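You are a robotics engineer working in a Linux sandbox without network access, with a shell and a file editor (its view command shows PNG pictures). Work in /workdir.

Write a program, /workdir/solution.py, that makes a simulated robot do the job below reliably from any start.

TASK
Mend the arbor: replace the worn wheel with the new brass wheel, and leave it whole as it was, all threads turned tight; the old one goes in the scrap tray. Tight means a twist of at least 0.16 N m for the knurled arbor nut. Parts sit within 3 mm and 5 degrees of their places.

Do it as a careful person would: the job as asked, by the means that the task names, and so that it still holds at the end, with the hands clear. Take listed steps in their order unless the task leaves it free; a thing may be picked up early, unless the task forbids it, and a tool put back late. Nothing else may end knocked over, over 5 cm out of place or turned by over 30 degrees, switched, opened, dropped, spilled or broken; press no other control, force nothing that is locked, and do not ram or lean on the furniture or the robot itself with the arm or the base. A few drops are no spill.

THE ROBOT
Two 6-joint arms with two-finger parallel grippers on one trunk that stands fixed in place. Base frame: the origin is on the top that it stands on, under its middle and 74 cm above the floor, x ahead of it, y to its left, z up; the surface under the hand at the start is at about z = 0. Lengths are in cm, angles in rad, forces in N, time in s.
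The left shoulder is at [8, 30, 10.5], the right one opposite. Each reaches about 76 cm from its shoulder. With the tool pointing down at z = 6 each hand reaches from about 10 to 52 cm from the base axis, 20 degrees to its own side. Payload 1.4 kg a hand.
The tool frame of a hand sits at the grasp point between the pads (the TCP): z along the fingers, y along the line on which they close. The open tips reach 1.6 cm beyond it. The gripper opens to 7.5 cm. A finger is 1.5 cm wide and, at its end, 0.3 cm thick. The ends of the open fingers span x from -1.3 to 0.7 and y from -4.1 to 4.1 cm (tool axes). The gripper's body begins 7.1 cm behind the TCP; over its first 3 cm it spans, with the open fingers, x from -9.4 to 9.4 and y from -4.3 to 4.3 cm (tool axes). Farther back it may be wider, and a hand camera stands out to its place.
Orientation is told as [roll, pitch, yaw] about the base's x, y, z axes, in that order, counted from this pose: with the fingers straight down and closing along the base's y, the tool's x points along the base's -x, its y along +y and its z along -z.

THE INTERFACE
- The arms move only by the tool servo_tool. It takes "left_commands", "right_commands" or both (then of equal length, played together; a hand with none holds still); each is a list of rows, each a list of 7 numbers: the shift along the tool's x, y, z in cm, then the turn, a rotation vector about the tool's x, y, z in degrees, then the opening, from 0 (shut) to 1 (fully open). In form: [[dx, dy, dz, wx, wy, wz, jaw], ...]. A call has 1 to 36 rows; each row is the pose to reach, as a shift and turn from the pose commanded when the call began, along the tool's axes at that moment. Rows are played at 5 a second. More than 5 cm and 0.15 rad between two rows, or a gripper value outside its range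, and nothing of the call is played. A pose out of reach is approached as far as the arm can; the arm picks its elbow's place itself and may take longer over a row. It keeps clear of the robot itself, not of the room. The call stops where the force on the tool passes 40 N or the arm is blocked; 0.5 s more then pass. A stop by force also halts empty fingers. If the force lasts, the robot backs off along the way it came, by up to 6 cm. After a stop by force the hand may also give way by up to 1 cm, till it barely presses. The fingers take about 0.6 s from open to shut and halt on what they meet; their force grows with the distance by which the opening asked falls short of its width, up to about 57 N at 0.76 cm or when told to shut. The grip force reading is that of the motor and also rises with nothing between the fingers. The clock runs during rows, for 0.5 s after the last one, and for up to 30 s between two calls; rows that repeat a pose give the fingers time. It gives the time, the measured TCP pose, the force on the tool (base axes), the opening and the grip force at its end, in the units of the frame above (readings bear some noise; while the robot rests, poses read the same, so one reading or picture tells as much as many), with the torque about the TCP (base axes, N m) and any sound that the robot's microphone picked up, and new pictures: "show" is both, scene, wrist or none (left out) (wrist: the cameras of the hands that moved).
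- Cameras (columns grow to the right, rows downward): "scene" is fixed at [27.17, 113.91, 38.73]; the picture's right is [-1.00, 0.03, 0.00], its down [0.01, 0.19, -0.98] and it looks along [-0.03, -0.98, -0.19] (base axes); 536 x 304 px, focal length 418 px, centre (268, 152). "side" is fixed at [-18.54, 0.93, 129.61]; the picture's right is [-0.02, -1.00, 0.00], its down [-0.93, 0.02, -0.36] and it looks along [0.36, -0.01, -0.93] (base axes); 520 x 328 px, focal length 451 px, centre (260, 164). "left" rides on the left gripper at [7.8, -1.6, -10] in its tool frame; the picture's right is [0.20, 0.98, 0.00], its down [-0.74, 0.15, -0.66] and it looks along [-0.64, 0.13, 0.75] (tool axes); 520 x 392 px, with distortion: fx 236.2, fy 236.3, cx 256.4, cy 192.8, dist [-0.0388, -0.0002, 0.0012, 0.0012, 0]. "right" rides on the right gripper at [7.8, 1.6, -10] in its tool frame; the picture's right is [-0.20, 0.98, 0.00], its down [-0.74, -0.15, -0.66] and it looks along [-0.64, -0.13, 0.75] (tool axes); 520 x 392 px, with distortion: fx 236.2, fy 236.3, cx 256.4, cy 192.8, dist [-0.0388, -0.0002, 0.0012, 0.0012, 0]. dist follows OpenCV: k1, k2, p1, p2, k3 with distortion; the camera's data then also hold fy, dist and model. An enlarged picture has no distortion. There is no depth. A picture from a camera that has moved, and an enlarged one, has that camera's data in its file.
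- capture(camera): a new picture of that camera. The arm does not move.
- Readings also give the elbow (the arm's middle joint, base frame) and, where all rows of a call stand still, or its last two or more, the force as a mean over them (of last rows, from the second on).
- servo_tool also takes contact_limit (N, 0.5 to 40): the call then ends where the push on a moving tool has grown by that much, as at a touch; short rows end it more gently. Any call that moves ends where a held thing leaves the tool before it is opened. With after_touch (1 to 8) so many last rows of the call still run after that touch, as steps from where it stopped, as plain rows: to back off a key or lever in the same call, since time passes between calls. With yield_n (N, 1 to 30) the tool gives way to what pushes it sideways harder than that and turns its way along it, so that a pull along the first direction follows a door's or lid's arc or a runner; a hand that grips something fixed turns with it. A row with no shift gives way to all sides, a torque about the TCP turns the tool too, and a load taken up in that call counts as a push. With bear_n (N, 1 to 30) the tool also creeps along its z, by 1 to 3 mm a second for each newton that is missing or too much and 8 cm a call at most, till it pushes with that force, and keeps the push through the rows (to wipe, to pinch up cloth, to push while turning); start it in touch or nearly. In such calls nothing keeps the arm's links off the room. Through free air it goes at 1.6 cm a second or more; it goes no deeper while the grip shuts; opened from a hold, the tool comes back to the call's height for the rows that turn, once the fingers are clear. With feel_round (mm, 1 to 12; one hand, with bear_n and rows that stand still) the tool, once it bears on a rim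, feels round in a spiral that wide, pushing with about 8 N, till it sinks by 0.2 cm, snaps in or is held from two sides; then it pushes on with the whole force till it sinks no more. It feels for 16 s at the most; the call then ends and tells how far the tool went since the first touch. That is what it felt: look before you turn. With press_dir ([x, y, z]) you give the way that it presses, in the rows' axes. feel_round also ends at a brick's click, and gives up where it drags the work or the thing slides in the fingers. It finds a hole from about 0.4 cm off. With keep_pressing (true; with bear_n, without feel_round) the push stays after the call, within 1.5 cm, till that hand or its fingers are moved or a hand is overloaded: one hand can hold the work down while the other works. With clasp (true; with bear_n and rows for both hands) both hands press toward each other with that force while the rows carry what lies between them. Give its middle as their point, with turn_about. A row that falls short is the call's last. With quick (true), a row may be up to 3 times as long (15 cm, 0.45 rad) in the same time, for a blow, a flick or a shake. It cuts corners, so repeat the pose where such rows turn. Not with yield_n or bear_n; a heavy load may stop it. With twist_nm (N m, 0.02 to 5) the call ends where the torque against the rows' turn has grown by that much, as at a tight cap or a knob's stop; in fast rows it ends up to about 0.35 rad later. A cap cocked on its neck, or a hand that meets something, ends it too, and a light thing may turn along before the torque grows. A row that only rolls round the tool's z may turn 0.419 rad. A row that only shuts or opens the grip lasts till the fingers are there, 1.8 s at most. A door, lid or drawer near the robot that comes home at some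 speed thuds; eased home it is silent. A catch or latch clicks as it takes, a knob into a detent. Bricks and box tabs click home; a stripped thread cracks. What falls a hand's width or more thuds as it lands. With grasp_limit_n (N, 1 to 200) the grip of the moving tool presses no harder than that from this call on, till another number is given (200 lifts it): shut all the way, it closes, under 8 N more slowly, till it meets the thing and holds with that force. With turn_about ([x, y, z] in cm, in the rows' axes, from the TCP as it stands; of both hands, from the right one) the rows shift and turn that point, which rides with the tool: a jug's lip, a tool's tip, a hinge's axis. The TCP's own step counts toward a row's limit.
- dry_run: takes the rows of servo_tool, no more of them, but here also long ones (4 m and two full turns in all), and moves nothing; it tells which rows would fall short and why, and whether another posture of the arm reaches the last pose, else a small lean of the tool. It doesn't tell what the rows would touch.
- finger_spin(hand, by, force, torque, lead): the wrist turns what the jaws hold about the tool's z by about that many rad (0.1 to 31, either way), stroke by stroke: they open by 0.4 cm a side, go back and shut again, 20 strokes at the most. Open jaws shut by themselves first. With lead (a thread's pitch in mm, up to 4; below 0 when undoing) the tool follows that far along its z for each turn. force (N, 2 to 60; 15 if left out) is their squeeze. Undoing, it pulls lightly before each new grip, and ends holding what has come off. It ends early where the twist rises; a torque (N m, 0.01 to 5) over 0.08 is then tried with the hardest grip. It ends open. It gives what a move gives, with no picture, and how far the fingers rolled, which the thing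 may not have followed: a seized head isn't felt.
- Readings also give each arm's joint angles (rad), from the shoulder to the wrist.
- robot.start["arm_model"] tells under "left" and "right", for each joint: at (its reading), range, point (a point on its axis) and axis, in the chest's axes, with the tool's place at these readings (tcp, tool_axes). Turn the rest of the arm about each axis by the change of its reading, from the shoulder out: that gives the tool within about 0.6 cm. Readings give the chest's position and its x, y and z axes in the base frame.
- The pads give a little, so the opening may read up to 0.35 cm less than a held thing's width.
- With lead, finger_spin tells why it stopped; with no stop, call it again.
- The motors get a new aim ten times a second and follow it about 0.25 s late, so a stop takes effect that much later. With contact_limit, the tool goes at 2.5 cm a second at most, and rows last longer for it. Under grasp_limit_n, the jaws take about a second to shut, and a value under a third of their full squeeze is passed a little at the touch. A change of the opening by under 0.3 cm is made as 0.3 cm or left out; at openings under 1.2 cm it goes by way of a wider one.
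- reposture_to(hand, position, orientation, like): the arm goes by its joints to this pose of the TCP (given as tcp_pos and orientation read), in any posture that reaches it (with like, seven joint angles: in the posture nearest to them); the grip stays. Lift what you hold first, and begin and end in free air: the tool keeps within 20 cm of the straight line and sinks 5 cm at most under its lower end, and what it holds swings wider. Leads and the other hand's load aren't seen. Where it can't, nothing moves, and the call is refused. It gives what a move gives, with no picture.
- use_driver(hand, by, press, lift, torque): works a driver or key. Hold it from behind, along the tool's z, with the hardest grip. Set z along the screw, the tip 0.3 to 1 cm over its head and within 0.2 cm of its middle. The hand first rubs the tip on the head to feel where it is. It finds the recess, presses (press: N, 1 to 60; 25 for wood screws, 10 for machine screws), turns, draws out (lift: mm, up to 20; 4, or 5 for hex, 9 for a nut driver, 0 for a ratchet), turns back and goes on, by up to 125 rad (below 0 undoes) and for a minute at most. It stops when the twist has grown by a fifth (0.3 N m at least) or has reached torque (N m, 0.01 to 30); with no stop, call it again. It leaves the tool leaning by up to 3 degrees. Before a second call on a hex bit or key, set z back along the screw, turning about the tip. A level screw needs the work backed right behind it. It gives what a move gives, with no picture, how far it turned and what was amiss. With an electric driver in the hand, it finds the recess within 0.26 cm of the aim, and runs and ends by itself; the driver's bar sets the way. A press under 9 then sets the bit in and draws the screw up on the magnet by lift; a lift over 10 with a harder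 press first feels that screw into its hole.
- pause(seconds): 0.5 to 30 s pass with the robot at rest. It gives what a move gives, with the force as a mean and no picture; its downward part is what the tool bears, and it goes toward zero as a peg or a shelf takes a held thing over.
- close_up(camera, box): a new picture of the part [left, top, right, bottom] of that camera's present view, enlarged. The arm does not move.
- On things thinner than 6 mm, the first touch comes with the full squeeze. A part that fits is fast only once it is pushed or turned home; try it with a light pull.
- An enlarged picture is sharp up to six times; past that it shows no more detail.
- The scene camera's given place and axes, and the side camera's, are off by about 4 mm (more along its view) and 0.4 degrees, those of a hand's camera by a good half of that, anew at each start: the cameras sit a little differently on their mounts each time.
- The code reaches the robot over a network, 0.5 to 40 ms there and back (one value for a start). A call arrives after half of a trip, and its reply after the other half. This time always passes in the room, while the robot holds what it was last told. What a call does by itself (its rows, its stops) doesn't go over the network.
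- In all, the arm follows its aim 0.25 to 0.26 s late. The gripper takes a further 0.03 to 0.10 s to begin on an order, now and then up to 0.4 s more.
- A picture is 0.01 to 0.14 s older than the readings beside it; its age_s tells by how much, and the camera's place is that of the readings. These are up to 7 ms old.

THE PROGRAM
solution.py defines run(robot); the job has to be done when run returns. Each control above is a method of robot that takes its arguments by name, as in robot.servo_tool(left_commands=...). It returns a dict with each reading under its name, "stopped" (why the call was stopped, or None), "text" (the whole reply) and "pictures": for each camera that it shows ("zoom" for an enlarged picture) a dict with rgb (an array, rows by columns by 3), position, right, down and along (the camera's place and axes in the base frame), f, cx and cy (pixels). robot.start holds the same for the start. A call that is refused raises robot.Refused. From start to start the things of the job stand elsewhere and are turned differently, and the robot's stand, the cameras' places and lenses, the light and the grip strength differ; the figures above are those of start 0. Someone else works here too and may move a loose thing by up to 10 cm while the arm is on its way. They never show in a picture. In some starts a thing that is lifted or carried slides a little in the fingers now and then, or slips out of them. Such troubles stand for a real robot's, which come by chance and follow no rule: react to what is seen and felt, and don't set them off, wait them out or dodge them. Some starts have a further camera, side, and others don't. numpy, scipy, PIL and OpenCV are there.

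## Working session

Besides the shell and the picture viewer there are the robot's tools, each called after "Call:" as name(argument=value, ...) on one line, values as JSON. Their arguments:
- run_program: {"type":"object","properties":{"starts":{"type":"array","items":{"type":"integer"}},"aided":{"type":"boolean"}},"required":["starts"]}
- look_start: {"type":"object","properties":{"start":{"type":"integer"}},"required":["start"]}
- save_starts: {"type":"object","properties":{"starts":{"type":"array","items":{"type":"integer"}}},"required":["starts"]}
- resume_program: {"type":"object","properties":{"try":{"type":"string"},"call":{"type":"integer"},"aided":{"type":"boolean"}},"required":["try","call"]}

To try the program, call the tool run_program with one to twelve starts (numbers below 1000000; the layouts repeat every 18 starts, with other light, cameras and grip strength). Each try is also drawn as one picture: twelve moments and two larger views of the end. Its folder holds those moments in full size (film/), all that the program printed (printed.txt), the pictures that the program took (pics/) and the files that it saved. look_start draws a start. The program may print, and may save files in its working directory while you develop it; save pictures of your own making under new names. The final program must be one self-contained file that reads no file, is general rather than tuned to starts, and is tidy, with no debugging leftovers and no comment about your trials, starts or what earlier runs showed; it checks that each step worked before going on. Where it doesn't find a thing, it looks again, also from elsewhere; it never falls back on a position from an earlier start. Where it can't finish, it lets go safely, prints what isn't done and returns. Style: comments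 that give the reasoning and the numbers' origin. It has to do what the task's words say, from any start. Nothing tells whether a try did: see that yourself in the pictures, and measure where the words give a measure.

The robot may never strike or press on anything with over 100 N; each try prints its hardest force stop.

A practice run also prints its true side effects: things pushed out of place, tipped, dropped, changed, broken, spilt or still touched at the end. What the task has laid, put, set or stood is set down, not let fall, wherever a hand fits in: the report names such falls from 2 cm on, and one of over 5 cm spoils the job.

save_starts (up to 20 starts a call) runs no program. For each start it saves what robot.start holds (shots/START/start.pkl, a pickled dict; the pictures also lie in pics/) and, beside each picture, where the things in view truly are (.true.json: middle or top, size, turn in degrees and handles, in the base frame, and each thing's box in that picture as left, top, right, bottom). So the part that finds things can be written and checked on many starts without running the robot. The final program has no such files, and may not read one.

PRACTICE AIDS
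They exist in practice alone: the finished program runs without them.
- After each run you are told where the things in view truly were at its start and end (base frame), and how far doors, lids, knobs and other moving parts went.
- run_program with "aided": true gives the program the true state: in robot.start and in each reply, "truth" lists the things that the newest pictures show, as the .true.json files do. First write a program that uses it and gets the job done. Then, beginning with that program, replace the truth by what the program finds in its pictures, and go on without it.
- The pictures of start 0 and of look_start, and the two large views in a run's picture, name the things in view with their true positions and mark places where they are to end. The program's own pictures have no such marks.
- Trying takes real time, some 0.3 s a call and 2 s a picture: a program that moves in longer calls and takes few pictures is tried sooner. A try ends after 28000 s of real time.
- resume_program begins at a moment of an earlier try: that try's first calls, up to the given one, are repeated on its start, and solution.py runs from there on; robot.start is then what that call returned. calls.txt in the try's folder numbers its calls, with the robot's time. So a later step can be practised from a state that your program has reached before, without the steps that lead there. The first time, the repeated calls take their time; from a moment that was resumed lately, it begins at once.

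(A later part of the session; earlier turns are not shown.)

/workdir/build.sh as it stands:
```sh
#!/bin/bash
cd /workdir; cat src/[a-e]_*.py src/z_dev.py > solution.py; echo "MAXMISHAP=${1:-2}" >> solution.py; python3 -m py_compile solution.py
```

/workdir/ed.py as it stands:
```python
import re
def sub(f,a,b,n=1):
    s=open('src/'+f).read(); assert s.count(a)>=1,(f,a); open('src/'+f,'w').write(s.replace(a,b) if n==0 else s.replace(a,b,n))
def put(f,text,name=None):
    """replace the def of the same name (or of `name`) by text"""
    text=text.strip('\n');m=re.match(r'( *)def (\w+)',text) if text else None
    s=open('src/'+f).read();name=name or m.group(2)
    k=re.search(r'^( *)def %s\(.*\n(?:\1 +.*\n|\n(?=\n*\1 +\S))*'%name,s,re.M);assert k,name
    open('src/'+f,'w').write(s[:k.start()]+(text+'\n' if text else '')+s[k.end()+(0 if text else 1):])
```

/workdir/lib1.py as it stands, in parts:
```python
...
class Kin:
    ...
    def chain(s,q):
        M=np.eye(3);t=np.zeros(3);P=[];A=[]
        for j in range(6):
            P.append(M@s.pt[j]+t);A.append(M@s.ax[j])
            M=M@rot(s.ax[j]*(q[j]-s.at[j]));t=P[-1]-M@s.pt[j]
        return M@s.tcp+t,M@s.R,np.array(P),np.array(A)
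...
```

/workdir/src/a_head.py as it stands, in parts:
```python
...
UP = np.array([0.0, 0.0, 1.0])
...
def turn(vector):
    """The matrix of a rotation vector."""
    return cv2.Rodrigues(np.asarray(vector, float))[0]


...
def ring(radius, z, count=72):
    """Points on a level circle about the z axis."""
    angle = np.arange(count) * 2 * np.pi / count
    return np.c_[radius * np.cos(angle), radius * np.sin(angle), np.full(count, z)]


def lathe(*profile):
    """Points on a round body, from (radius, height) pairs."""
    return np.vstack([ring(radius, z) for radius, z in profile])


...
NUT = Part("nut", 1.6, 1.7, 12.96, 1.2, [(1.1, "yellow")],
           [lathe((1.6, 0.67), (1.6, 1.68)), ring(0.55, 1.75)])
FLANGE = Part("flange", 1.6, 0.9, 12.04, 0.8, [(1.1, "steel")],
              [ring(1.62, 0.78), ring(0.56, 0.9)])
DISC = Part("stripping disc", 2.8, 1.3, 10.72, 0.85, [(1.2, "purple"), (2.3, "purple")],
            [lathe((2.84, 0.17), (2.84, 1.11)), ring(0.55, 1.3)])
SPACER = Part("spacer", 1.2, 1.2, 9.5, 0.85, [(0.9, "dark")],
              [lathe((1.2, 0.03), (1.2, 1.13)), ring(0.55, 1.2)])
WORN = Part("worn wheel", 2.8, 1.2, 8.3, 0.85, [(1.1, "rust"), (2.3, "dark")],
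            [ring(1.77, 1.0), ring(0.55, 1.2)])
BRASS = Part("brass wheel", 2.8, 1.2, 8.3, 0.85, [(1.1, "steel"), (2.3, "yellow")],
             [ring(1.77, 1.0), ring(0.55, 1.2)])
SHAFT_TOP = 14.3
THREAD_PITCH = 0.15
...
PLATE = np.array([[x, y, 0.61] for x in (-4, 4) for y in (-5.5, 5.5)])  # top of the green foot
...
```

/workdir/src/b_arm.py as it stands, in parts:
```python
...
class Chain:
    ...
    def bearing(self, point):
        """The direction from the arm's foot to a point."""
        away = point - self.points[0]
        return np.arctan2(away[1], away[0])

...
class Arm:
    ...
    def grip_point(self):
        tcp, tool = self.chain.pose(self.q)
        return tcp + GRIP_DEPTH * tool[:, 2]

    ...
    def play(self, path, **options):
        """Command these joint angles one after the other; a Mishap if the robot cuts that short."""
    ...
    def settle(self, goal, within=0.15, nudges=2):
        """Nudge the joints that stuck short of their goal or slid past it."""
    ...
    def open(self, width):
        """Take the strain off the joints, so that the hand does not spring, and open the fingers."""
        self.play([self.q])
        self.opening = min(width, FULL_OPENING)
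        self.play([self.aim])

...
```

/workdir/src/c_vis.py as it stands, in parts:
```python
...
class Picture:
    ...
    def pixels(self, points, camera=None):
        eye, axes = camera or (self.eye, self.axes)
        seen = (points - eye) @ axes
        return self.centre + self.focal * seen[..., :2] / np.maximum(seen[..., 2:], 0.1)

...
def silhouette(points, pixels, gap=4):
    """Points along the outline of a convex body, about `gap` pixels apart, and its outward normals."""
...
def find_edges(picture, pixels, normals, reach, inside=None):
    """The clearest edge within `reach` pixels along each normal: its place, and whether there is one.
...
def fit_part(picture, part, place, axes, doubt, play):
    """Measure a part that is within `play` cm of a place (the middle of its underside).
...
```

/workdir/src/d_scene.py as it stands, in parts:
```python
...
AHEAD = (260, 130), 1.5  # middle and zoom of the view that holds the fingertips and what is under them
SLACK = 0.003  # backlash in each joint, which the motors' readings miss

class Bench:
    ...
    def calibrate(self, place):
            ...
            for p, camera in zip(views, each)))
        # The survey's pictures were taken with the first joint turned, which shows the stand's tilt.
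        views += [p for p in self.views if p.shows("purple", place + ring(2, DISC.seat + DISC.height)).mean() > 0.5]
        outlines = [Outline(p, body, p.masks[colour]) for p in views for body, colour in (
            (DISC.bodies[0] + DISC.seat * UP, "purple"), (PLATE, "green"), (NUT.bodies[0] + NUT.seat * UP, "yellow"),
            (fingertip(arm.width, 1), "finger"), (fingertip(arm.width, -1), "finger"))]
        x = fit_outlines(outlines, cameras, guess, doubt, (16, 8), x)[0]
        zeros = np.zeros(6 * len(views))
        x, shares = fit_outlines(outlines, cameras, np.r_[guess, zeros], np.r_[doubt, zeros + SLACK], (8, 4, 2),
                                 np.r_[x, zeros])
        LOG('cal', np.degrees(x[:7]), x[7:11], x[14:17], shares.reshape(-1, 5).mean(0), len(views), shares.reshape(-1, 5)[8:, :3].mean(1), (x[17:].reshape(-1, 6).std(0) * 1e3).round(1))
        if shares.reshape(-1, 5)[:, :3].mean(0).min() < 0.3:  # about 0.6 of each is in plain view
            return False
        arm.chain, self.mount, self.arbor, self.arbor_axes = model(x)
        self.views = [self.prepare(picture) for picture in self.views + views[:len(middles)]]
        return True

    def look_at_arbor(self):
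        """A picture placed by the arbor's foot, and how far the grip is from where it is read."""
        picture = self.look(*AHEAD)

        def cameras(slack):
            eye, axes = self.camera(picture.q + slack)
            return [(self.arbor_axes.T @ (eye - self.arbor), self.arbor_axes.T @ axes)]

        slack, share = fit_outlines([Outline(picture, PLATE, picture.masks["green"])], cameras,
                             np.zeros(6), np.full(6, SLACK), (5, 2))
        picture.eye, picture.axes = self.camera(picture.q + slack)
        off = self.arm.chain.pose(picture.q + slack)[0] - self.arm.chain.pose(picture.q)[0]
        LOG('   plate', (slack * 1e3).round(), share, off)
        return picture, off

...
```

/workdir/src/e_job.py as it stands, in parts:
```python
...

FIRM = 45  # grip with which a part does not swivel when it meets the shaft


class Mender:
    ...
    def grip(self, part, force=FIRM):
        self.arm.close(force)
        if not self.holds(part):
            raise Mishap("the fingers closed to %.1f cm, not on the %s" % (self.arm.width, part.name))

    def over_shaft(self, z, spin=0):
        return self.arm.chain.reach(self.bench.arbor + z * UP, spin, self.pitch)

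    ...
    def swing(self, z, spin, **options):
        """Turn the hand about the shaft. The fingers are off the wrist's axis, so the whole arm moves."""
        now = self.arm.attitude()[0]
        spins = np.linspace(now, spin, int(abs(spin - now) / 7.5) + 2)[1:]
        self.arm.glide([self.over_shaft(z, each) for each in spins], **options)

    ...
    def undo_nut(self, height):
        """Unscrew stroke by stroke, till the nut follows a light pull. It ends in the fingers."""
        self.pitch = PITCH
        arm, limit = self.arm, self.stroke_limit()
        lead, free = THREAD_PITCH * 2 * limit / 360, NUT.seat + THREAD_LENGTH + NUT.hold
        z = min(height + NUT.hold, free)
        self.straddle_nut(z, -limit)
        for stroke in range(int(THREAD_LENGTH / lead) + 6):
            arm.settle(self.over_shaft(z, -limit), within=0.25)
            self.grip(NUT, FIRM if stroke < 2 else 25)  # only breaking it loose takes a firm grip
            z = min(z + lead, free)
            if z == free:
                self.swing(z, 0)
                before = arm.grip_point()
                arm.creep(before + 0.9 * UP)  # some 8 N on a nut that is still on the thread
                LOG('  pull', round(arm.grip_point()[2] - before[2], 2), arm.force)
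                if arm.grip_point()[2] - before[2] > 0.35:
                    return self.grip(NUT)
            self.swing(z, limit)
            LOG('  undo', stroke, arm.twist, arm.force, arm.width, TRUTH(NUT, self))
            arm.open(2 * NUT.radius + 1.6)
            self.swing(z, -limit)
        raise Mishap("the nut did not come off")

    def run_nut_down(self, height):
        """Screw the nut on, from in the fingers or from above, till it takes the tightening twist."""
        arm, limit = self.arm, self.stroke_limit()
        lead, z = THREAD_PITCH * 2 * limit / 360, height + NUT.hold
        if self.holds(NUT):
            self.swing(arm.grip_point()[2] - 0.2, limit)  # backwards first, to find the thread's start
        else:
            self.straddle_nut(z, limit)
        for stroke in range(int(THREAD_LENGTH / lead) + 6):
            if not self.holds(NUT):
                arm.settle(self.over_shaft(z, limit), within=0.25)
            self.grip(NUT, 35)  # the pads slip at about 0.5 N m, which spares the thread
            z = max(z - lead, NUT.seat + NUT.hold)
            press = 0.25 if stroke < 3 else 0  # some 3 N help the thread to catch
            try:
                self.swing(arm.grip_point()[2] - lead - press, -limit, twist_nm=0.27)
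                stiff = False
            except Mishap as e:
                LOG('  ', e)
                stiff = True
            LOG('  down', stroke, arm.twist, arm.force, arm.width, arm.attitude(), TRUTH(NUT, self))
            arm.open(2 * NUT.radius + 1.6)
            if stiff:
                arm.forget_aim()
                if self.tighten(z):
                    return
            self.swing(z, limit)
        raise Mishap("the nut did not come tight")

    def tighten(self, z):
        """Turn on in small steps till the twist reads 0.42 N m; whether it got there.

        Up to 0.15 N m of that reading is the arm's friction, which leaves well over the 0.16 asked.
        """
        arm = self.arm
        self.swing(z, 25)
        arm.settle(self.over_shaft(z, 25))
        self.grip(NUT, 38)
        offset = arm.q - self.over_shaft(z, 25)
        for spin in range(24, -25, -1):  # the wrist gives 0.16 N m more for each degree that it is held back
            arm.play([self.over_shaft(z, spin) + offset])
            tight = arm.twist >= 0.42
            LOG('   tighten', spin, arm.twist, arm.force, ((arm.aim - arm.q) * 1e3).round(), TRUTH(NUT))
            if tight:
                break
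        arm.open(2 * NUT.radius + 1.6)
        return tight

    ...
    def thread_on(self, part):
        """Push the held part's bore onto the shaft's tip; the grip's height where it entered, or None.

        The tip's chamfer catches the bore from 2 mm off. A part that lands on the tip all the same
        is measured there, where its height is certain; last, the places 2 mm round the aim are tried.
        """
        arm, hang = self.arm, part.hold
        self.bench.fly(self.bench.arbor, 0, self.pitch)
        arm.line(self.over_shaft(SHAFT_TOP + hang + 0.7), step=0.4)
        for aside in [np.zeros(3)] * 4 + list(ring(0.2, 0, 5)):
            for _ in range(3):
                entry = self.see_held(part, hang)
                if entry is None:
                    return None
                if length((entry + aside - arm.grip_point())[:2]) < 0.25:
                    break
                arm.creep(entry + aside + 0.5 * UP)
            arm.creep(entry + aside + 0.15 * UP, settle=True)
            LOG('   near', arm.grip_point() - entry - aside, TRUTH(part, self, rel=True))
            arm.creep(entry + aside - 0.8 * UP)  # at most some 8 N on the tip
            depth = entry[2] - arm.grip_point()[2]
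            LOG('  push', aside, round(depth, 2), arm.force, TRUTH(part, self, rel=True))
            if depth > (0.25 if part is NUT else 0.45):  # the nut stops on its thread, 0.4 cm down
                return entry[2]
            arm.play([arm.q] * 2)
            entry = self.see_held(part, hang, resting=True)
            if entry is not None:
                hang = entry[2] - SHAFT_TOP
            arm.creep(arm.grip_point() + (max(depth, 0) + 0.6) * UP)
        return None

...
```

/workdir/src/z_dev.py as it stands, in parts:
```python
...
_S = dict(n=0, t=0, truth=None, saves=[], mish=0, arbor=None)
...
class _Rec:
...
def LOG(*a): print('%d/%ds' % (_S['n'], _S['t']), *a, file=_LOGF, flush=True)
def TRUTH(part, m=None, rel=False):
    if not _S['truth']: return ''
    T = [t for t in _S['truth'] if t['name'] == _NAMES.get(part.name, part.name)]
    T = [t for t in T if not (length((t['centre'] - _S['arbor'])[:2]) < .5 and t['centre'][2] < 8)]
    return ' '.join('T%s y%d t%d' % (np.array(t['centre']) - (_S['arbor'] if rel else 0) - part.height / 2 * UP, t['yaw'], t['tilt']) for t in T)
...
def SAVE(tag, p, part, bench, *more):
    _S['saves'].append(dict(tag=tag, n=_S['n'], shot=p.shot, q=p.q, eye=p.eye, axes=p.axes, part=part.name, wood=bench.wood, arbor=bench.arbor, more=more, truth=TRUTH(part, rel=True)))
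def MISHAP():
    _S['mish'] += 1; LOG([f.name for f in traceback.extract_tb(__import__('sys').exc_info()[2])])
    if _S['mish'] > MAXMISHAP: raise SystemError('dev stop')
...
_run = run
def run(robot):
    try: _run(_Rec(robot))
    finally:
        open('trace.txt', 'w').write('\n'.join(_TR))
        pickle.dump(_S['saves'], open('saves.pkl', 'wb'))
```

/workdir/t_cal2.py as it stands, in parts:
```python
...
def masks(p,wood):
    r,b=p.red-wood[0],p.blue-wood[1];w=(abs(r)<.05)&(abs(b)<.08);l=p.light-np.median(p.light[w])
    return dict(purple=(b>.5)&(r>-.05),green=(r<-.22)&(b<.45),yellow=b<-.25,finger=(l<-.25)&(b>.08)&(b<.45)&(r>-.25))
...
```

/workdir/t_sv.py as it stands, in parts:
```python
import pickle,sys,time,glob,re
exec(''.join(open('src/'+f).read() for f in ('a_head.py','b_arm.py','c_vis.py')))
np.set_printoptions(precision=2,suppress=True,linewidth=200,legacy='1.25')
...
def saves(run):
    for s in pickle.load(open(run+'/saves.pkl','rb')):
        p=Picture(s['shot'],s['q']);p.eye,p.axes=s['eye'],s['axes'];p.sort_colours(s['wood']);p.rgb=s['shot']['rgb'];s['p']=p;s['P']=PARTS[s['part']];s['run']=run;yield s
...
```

Call:
run_program(starts=[1,7], aided=true)

```text
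start 1: the program ran to its end; ended at 198 s after 190 calls; force stops 0; side effects: none; picture: runs/018_start1/film.png
truly, at the start (base frame, cm): steel wire wheel middle [26.5, 5.0, 6.5], turned -90.0 degrees; brass wheel middle [26.5, 19.4, 0.6], turned -34.0 degrees; stripping disc middle [26.5, 5.0, 11.4], turned -90.0 degrees; arbor flange middle [26.5, 5.0, 12.5], turned -90.0 degrees; knurled arbor nut middle [26.5, 5.0, 13.8], turned -90.0 degrees; worn wheel middle [26.5, 5.0, 8.9], turned -90.0 degrees; scrap top [24.9, -9.5, 0.4], turned -86.0 degrees; pedal body middle [35.5, 30.5, 3.9], turned -90.0 degrees; pedal dust cap middle [27.5, 28.2, 1.1], turned -90.0 degrees; knurled axle nut middle [27.5, 34.5, 0.6], turned -90.0 degrees; small green bearing middle [21.0, 34.5, 1.7], turned -90.0 degrees; large red bearing middle [21.0, 40.0, 1.7], turned -90.0 degrees; pedal reflector middle [21.0, 45.6, 3.7], turned -90.0 degrees; scrap tray middle [24.9, -9.5, 1.4], turned -86.0 degrees; pedal leaflet middle [57.4, 51.0, 13.3], turned -90.0 degrees; pedal reflector middle [21.0, 49.2, 3.7], turned -90.0 degrees
truly, at the end (base frame, cm): steel wire wheel middle [26.5, 5.0, 6.5], turned -90.0 degrees; brass wheel middle [26.5, 19.4, 0.6], turned -34.0 degrees; stripping disc middle [26.5, 5.0, 11.4], turned -90.0 degrees; arbor flange middle [26.5, 5.0, 12.5], turned -90.0 degrees; knurled arbor nut middle [26.5, 5.0, 13.9], turned -10.0 degrees; worn wheel middle [26.5, 5.0, 8.9], turned -90.0 degrees; scrap top [24.9, -9.5, 0.4], turned -86.0 degrees; scrap tray middle [24.9, -9.5, 1.4], turned -86.0 degrees; pedal dust cap middle [27.5, 28.2, 1.1], turned -90.0 degrees; arbor leaflet middle [54.8, -1.1, 13.3], turned -90.0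 degrees; pedal body middle [35.5, 30.5, 3.9], turned -90.0 degrees; small green bearing middle [21.0, 34.5, 1.7], turned -90.0 degrees; knurled axle nut middle [27.5, 34.5, 0.6], turned -90.0 degrees; large red bearing middle [21.0, 40.0, 1.7], turned -90.0 degrees; pedal reflector middle [21.0, 45.6, 3.7], turned -90.0 degrees
break -0.02/0.1/-90 -0.10/0.2/-90 -0.18/0.2/-90 -0.29/0.3/-90 -0.37/0.3/-90 -0.38/0.6/-90 -0.36/1.2/-89 -0.37/1.6/-89 -0.35/2.1/-88 -0.33/2.9/-87 -0.38/3.6/-87 -0.36/3.9/-86 -0.38/4.9/-85 -0.33/5.4/-85 -0.37/5.9/-84 -0.35/6.4/-84 -0.37/6.9/-83 -0.33/7.8/-82
break -0.04/0.1/-90 -0.10/0.1/-90 -0.16/0.1/-90 -0.29/0.2/-90 -0.39/0.2/-90 -0.39/0.6/-90 -0.37/1.2/-89 -0.36/1.8/-88 -0.39/2.4/-88 -0.37/2.7/-87 -0.37/3.5/-87 -0.38/4.2/-86 -0.38/4.5/-86 -0.38/5.2/-85 -0.37/5.6/-84 -0.36/6.5/-84 -0.35/6.8/-83 -0.35/7.5/-83
break -0.03/0.1/-90 -0.11/0.2/-90 -0.21/0.1/-90 -0.26/0.1/-90 -0.33/0.1/-90 -0.38/0.6/-90 -0.31/1.0/-89 -0.35/1.9/-88 -0.37/2.3/-88 -0.39/2.7/-87 -0.38/3.8/-86 -0.33/4.3/-86 -0.38/4.6/-86 -0.33/5.5/-85 -0.38/5.7/-84 -0.34/6.6/-84 -0.33/7.0/-83 -0.34/7.6/-83
67/83s   down 0 -0.22 [0.5 0.5 1.5] 3.06 [11.23 12.28] T[26.5   5.   12.95] y-84 t0
132/147s   down 0 -0.14 [ 0.4 -0.1  1.4] 3.06 [ 8.85 12.13] T[26.5   5.   12.95] y-86 t0
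 ['0.08y-84', '0.18y-84', '0.35y-84', '0.34y-84', '0.27y-84', '0.28y-84', '0.23y-84', '0.22y-84', '0.21y-84', '0.16y-84', '0.12y-84', '0.08y-84', '0.17y-84', '0.24y-84', '0.31y-84', '0.38y-84', '0.38y-85', '0.36y-86', '0.39y-87', '0.38y-88', '0.37y-88', '0.36y-90', '0.4y-90', '0.45y-90', '0.03y-86', '0.19y-86', '0.35y-86', '0.36y-87', '0.32y-88', '0.36y-89', '0.36y-89', '0.35y-89', '0.34y-89', '0.29y-89', '0.31y-89', '0.25y-89', '0.26y-89', '0.19y-89', '0.18y-89', '0.19y-89', '0.15y-89', '0.14y-89', '0.22y-89', '0.33y-89', '0.32y-89', '0.35y-90', '0.41y-90', '0.45y-90']

start 7: the program ran to its end; ended at 176 s after 163 calls; force stops 0; side effects: none; picture: runs/018_start7/film.png
truly, at the start (base frame, cm): steel wire wheel middle [31.5, 10.0, 6.5], turned -90.0 degrees; brass wheel middle [22.9, 29.0, 0.6], turned -26.0 degrees; stripping disc middle [31.5, 10.0, 11.4], turned -90.0 degrees; arbor flange middle [31.5, 10.0, 12.5], turned -90.0 degrees; knurled arbor nut middle [31.5, 10.0, 13.8], turned -90.0 degrees; worn wheel middle [31.5, 10.0, 8.9], turned -90.0 degrees; scrap top [21.9, -6.5, 0.4], turned -89.0 degrees; pedal body middle [40.5, 35.5, 3.9], turned -90.0 degrees; pedal dust cap middle [32.5, 33.2, 1.1], turned -90.0 degrees; knurled axle nut middle [32.5, 39.5, 0.6], turned -90.0 degrees; small green bearing middle [26.0, 39.5, 1.7], turned -90.0 degrees; large red bearing middle [26.0, 45.0, 1.7], turned -90.0 degrees; pedal reflector middle [26.0, 50.6, 3.7], turned -90.0 degrees; arbor leaflet middle [51.0, -2.9, 13.3], turned -77.0 degrees; pedal reflector middle [26.0, 54.2, 3.7], turned -90.0 degrees; scrap tray middle [21.9, -6.5, 1.4], turned -89.0 degrees
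truly, at the end (base frame, cm): steel wire wheel middle [31.5, 10.0, 6.5], turned -90.0 degrees; brass wheel middle [22.9, 29.0, 0.6], turned -26.0 degrees; stripping disc middle [31.5, 10.0, 11.4], turned -90.0 degrees; arbor flange middle [31.5, 10.0, 12.5], turned -90.0 degrees; knurled arbor nut middle [31.5, 10.0, 13.9], turned -11.0 degrees; worn wheel middle [31.5, 10.0, 8.9], turned -90.0 degrees; scrap top [21.9, -6.5, 0.4], turned -89.0 degrees; scrap tray middle [21.9, -6.5, 1.4], turned -89.0 degrees; arbor leaflet middle [51.0, -2.9, 13.3], turned -77.0 degrees; pedal dust cap middle [32.5, 33.2, 1.1], turned -90.0 degrees; pedal body middle [40.5, 35.5, 3.9], turned -90.0 degrees; small green bearing middle [26.0, 39.5, 1.7], turned -90.0 degrees; knurled axle nut middle [32.5, 39.5, 0.6], turned -90.0 degrees; large red bearing middle [26.0, 45.0, 1.7], turned -90.0 degrees; pedal reflector middle [26.0, 50.6, 3.7], turned -90.0 degrees
break 0.02/0.1/-90 -0.09/0.3/-90 -0.14/0.3/-90 -0.22/0.3/-90 -0.34/0.4/-90 -0.35/0.7/-90 -0.34/1.0/-89 -0.36/1.9/-89 -0.38/2.3/-88 -0.37/3.1/-87 -0.36/3.5/-87 -0.37/3.9/-87 -0.32/4.9/-86 -0.35/5.4/-85 -0.35/5.8/-85 -0.36/6.3/-84 -0.33/7.1/-84 -0.30/7.7/-83
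break 0.01/0.1/-90 -0.09/0.3/-90 -0.16/0.3/-90 -0.25/0.3/-90 -0.32/0.3/-90 -0.39/0.6/-90 -0.34/1.4/-89 -0.34/1.8/-88 -0.39/2.2/-88 -0.33/3.0/-87 -0.36/3.4/-87 -0.35/4.2/-86 -0.35/4.5/-86 -0.36/5.4/-85 -0.33/5.7/-85 -0.34/6.4/-84 -0.35/7.0/-84 -0.37/7.9/-83
break -0.02/0.1/-90 -0.10/0.1/-90 -0.17/0.2/-90 -0.25/0.2/-90 -0.33/0.3/-90 -0.33/0.6/-90 -0.41/1.3/-89 -0.35/1.8/-88 -0.38/2.4/-88 -0.36/2.7/-88 -0.36/3.6/-87 -0.37/3.9/-86 -0.34/4.8/-86 -0.36/5.6/-85 -0.34/6.0/-85 -0.34/6.4/-84 -0.31/7.2/-83 -0.33/7.7/-83
67/82s   down 0 -0.18 [ 0.9 -1.  -0.8] 3.04 [ 0.64 12.92] T[31.5  10.   12.95] y-83 t0
119/136s   down 0 -0.35 [0.2 0.3 1.4] 3.04 [-6.72 12.7 ] T[31.5  10.   12.95] y-88 t0
 ['0.08y-83', '0.19y-83', '0.3y-83', '0.33y-84', '0.38y-85', '0.33y-86', '0.38y-87', '0.38y-87', '0.35y-89', '0.36y-89', '0.51y-90', '0.13y-86', '0.26y-86', '0.37y-86', '0.35y-87', '0.35y-88', '0.39y-89', '0.35y-90', '0.49y-90']
```

```bash
cd /workdir && cat > t_pl.py <<'EOF'
from t_sv import *
S=[s for s in saves('runs/017_start1') if s['tag']=='held' and s['part']=='nut'];s=S[1];p=s['p']
print(p.rgb.shape,p.focal,p.eye-s['arbor'])
L=open('runs/017_start1/log.txt').readline();print(L)
im=np.ascontiguousarray(p.rgb[...,::-1]);k=2;im=cv2.resize(im,None,fx=k,fy=k,interpolation=cv2.INTER_CUBIC)
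cv2.imwrite('view/m.png',im[:900,200:1400])
EOF
python3 t_pl.py
```

```text
(392, 520, 3) 334.5 [-8.25  6.97 24.84]
33/36s cal [ 0.52  0.26 -1.28  1.53  1.89 -0.2  -0.42] [ 0.54  0.36  0.2  -0.18] [27.31  5.07  0.01] [0.75 0.65 0.87 0.59 0.61] 12 [0.83 0.73 0.78 0.6 ] [3.3 0.8 1.2 1.6 2.4 0.5]
```

View /workdir/view/m.png

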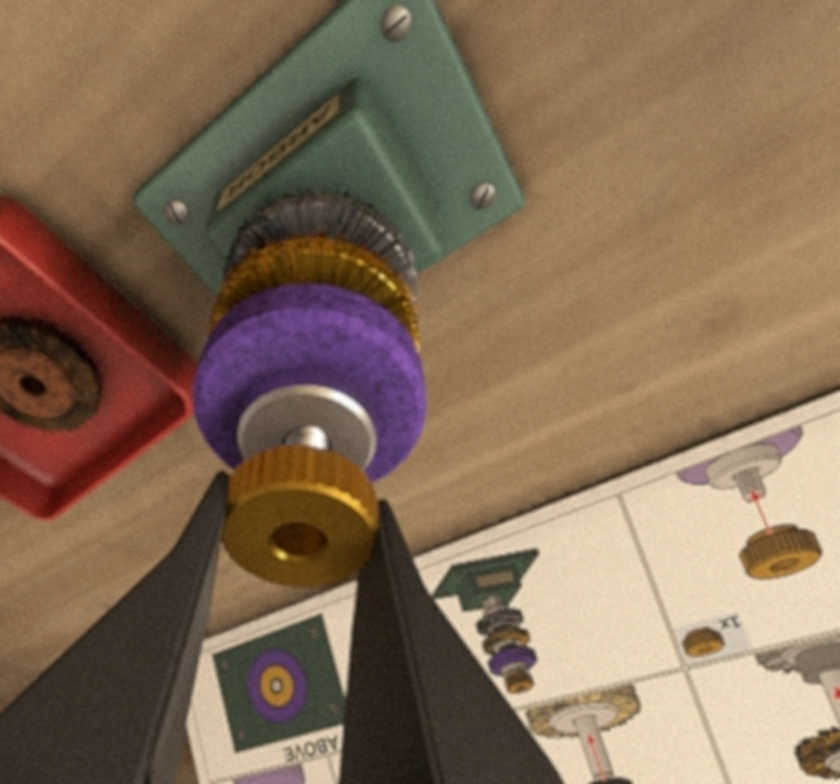

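```bash
cd /workdir && cat > t_pl.py <<'EOF'
from t_sv import *
o=[]
for r in (0,1,6):
  S=[s for s in saves('runs/017_start%d'%r) if s['tag']=='held' and s['part']=='nut'];s=S[0];p=s['p']
  yaw=float(re.findall(r'\[(.*?)\]',open('runs/017_start%d/log.txt'%r).readline())[2].split()[2])
  im=np.ascontiguousarray(p.rgb[...,::-1]);k=4;im=cv2.resize(im,None,fx=k,fy=k,interpolation=cv2.INTER_CUBIC)
  for z,c in ((0,(0,0,255)),(.6,(255,0,0))):
    W=(PLATE*[1,1,0]+z*UP)@turn(yaw*UP).T+s['arbor'];P,n=silhouette(W,p.pixels(W),8)
    for u in p.pixels(P): cv2.circle(im,tuple(np.rint((u+.5)*k-.5).astype(int)),1,c,-1)
  e,ok=find_edges(p,p.pixels(P),n,5,p.masks['green'])
  for u in e[ok]: cv2.circle(im,tuple(np.rint((u+.5)*k-.5).astype(int)),1,(0,255,255),-1)
  o.append(im[:620,640:1140])
cv2.imwrite('view/m.png',np.hstack(o))
EOF
python3 t_pl.py
```

```text
(no output)
```

View /workdir/view/m.png

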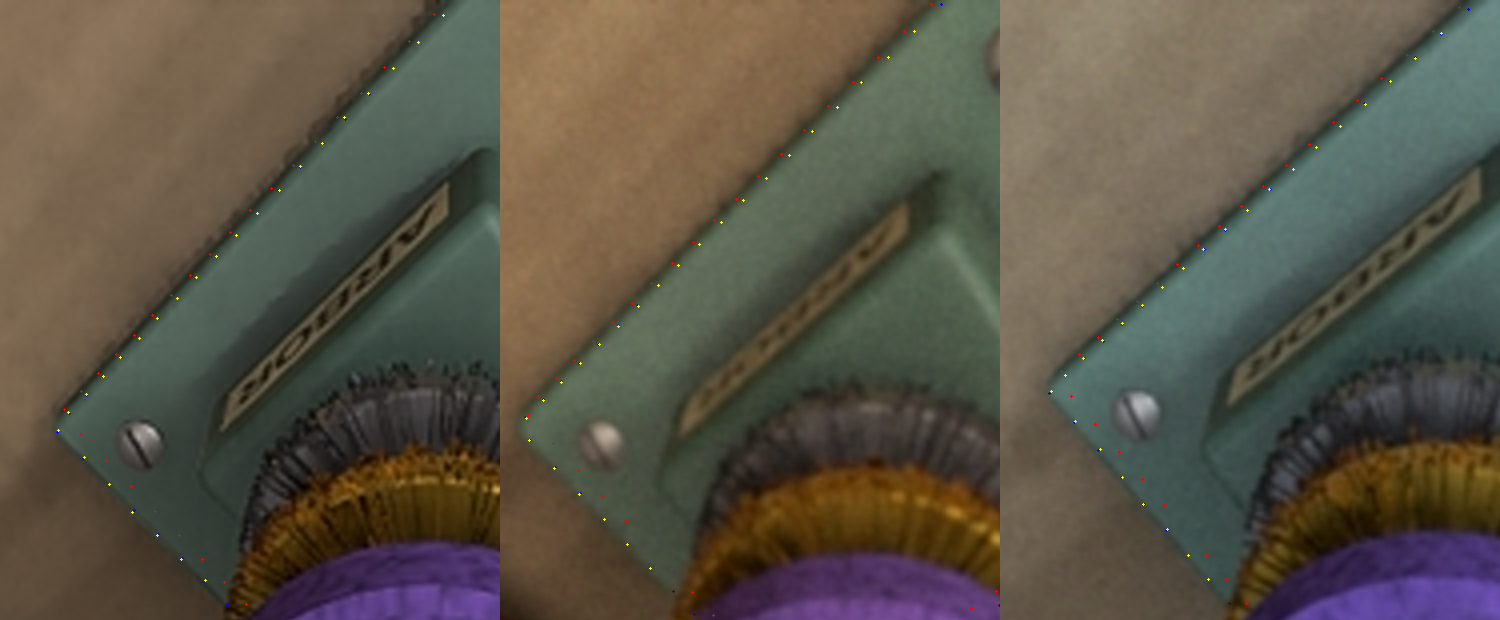

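```bash
cd /workdir && sed -n '/^13[0-9] /p;/^14[0-9] /p' runs/017_start6/trace.txt | cut -c1-170 | tail -12; grep -A12 MISHAP runs/017_start6/log.txt | cut -c1-260; python3 - <<'EOF'
from ed import *
E='e_job.py'
sub('a_head.py','SHAFT_TOP = 14.3','SHAFT_TOP = 14.37')
sub('a_head.py','lathe((1.6, 0.67), (1.6, 1.68))','lathe((1.59, 0.67), (1.59, 1.68))')
sub('d_scene.py','SLACK = 0.003 ','SLACK = np.array([3.5, 1.5, 2, 2, 3, 2]) * 1e-3 ')
sub('d_scene.py','np.r_[doubt, zeros + SLACK]','np.r_[doubt, np.tile(SLACK, len(views))]')
sub('d_scene.py','np.full(6, SLACK)','SLACK')
put(E,'''
    def tighten(self, z):
        """Turn on in small steps till the twist reads TIGHT; the greatest twist that was felt."""
        arm, most = self.arm, 0
        self.swing(z, 20)
        arm.settle(self.over_shaft(z, 20))
        self.grip(NUT, 55)
        offset = arm.q - self.over_shaft(z, 20)
        for spin in np.arange(19, -20, -0.8):  # held back, the wrist gives 0.13 N m more at each step
            arm.play([self.over_shaft(z, spin) + offset])
            most = max(most, arm.twist)
            LOG('   tighten', round(spin, 1), arm.twist, arm.force, TRUTH(NUT))
            if most >= TIGHT:
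                break
        arm.open(2 * NUT.radius + 1.6)
        return most
''')
sub(E,'''                if self.tighten(z):
                    return
''','''                twists.append(self.tighten(z))
                if twists[-1] >= TIGHT or min(twists[-2:]) >= 0.33:  # twice all that the pads hold will do
                    return
''')
sub(E,"height + NUT.hold\n        if self.holds","height + NUT.hold\n        twists = [0]\n        if self.holds")
sub(E,"when it meets the shaft\n","when it meets the shaft\nTIGHT = 0.46  # N m as read; up to 0.15 of that is the arm's friction, which leaves twice the 0.16 asked\n")
put(E,'''
    def see_held(self, part, height, doubt):
        """Measure the held part, whose underside is at this height to within `doubt`.

        Returns where the grip must go to put the bore on the tip, or None if the part lies askew.
        """
        arm, tip = self.arm, self.bench.arbor + SHAFT_TOP * UP
        picture = self.bench.look_at_arbor()[0]
        axes, guess = turn(arm.chain.bearing(tip) * UP), np.r_[arm.grip_point()[:2], height]
        place, axis, share = fit_part(picture, part, guess, axes, [0.3, 0.3, doubt, 0.03, 0.08], 1.0)
        LOG('   held', part.name, 'in hand', axes.T @ (place - guess), 'at', place - self.bench.arbor, np.degrees(axes.T @ axis)[:2], round(share, 2), TRUTH(part, rel=True))
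        SAVE('held', picture, part, self.bench, guess, axes)
        return arm.grip_point() + tip - place if share > 0.3 and axis[2] > np.cos(np.radians(6)) else None
''')
sub(E,"arm, hang = self.arm, part.hold","arm, hang, doubt = self.arm, part.hold, 0.15")
sub(E,"self.see_held(part, hang)","self.see_held(part, arm.grip_point()[2] - hang, doubt)")
sub(E,"self.see_held(part, hang, resting=True)","self.see_held(part, SHAFT_TOP, 0.005)")
sub(E,"hang = entry[2] - SHAFT_TOP","hang, doubt = entry[2] - SHAFT_TOP, 0.005")
sub(E,"[np.zeros(3)] * 4 + list(ring(0.2, 0, 5))","[np.zeros(3)] * 3 + list(ring(0.2, 0, 5))")
sub('z_dev.py',"_S['mish'] += 1;","_S['mish'] += 1; _S['rb'].pause(seconds=2); _S['rb'].capture(camera='scene'); LOG('  now', *[p.name[:4] + TRUTH(p) for p in (NUT, FLANGE, DISC, SPACER, WORN, BRASS)]);")
sub('z_dev.py',"try: _run(_Rec(robot))","_S['rb'] = _Rec(robot)\n    try: _run(_S['rb'])")
EOF
./build.sh 4
```

```text
136 283.1 glide<line<lift_off g[29.69  4.27 12.72] cmd-g[ 0.   -0.17  0.34] lag[  9 -19  11 -18  11  -2] F[ 4.1 -2.5  2.4] T-0.01 w5.24 [ 0. 11.]
137 284.3 settle<lift_off<get g[29.68  4.23 12.72] cmd-g[ 0.5  -0.81  1.05] lag[ 11 -15 -20 -22  11  -8] F[-0.8  0.5 -1.3] T0.01 w5.26 [ 0. 11.]
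138 285.4 settle<lift_off<get g[29.81  4.05 12.78] cmd-g[ 0.49 -0.76  1.04] lag[ 10 -12 -24 -17  11  -6] F[-0.4  1.6 -2.2] T0.02 w5.24 [ 0. 12.]
139 286.9 close<grip<lift_off g[29.96  3.78 12.92] cmd-g[ 0.35 -0.51  0.91] lag[  8 -12 -19 -10  11  -6] F[-0.1  1.7 -0.7] T0.00 w3.06 [-0. 13.]
140 288.8 glide<line<slide_to g[29.95  3.88 14.11] cmd-g[ 0.16 -0.15  0.08] lag[  1  20 -29  19   3  -3] F[-4.2  4.3 -3.4] T0.01 w3.06 [ 0. 12.]
141 291.0 glide<line<slide_to g[29.94  3.82 15.59] cmd-g[ 0.1  -0.15  0.03] lag[  7  13 -19  11  12  -5] F[-3.2  4.8 -3.8] T0.00 w3.06 [ 0. 12.]
143 294.2 glide<line<fly g[29.79  3.88 17.31] cmd-g[ 0.21 -0.19  0.01] lag[  6  20 -27  14  14   1] F[-2.9  4.8 -4. ] T0.03 w3.06 [ 0. 12.]
144 296.5 fly<lay_down<park g[18.2  -0.38 17.42] cmd-g[0. 0. 0.] lag[0 0 0 0 0 0] F[ 0.7 -0.2 -0.6] T-0.03 w0.00 [ 0. 11.]
145 297.2 open<recover<attempt g[18.2  -0.38 17.42] cmd-g[0. 0. 0.] lag[0 0 0 0 0 0] F[ 0.5 -0.8 -0.1] T0.02 w0.00 [ 0. 11.]
146 298.3 open<recover<attempt g[18.26 -0.35 17.42] cmd-g[-0.06 -0.02 -0.  ] lag[2 0 0 0 0 0] F[0.  0.1 0.4] T0.02 w4.18 [ 0. 11.]
148 300.8 fly<height_on_shaft<get g[29.97  4.06 17.71] cmd-g[ 0.13  0.02 -0.39] lag[-3  5  9 -7 -1 -3] F[-4.6  4.1 -3.6] T0.02 w4.18 [-0. 12.]
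149 301.5 open<height_on_shaft<get g[29.96  4.07 17.76] cmd-g[ 0.02 -0.   -0.05] lag[ 0  0  2 -2  0 -2] F[-3.5  3.1 -3.5] T0.02 w4.18 [ 0. 12.]
144/296s MISHAP flange stopped in row 6 (left hand): the held thing left the tool; the commanded pose is now the measured one [18.2  -0.38 17.42] T[20.6   0.4   0.05] y-120 t0
144/296s ['attempt', 'park', 'lay_down', 'fly', '_play2', 'play']
151/302s    plate [ 1. -1. -1.  0. -1. -1.] [0.56] [-0.06 -0.04  0.05]
151/302s   shaft flange [0.14 0.13 0.13 0.14 0.14 0.14] [] T[20.6   0.4   0.05] y-120 t0
151/302s   sightings flange []
167/318s   sightings flange [array([18.75, -0.75,  0.  ]), array([64.75, 44.75,  0.  ]), array([64.75, 37.  ,  0.  ]), array([51.  , 56.25,  0.  ]), array([54.25, 11.25,  0.  ]), array([ 49.75, -17.75,   0.  ]), array([ 49.5, -20.5,   0. ]), array([ 55.5, -21.
168/318s   attitude [18.75 -0.75  0.8 ] 0 12 0.3
173/326s   close flange [18.75 -0.75  0.  ] [18.75 -0.25  0.  ] [18.77 -0.37  0.04] [0. 0. 1.] 0.73 T[20.6   0.4   0.05] y-120 t0
177/332s   gripped [-0.17  0.04  0.02] [ 0.  -3.9  2.4] 3.06
179/334s   spot [17.  4.  0.] 0 3.4 173
183/341s   bare 1.0
186/346s   set flange [-0.35  0.59 -0.04] [-1.8  1.4  6.2] T[18.6   5.2   0.05] y-120 t1
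189/350s == park stripping disc
```

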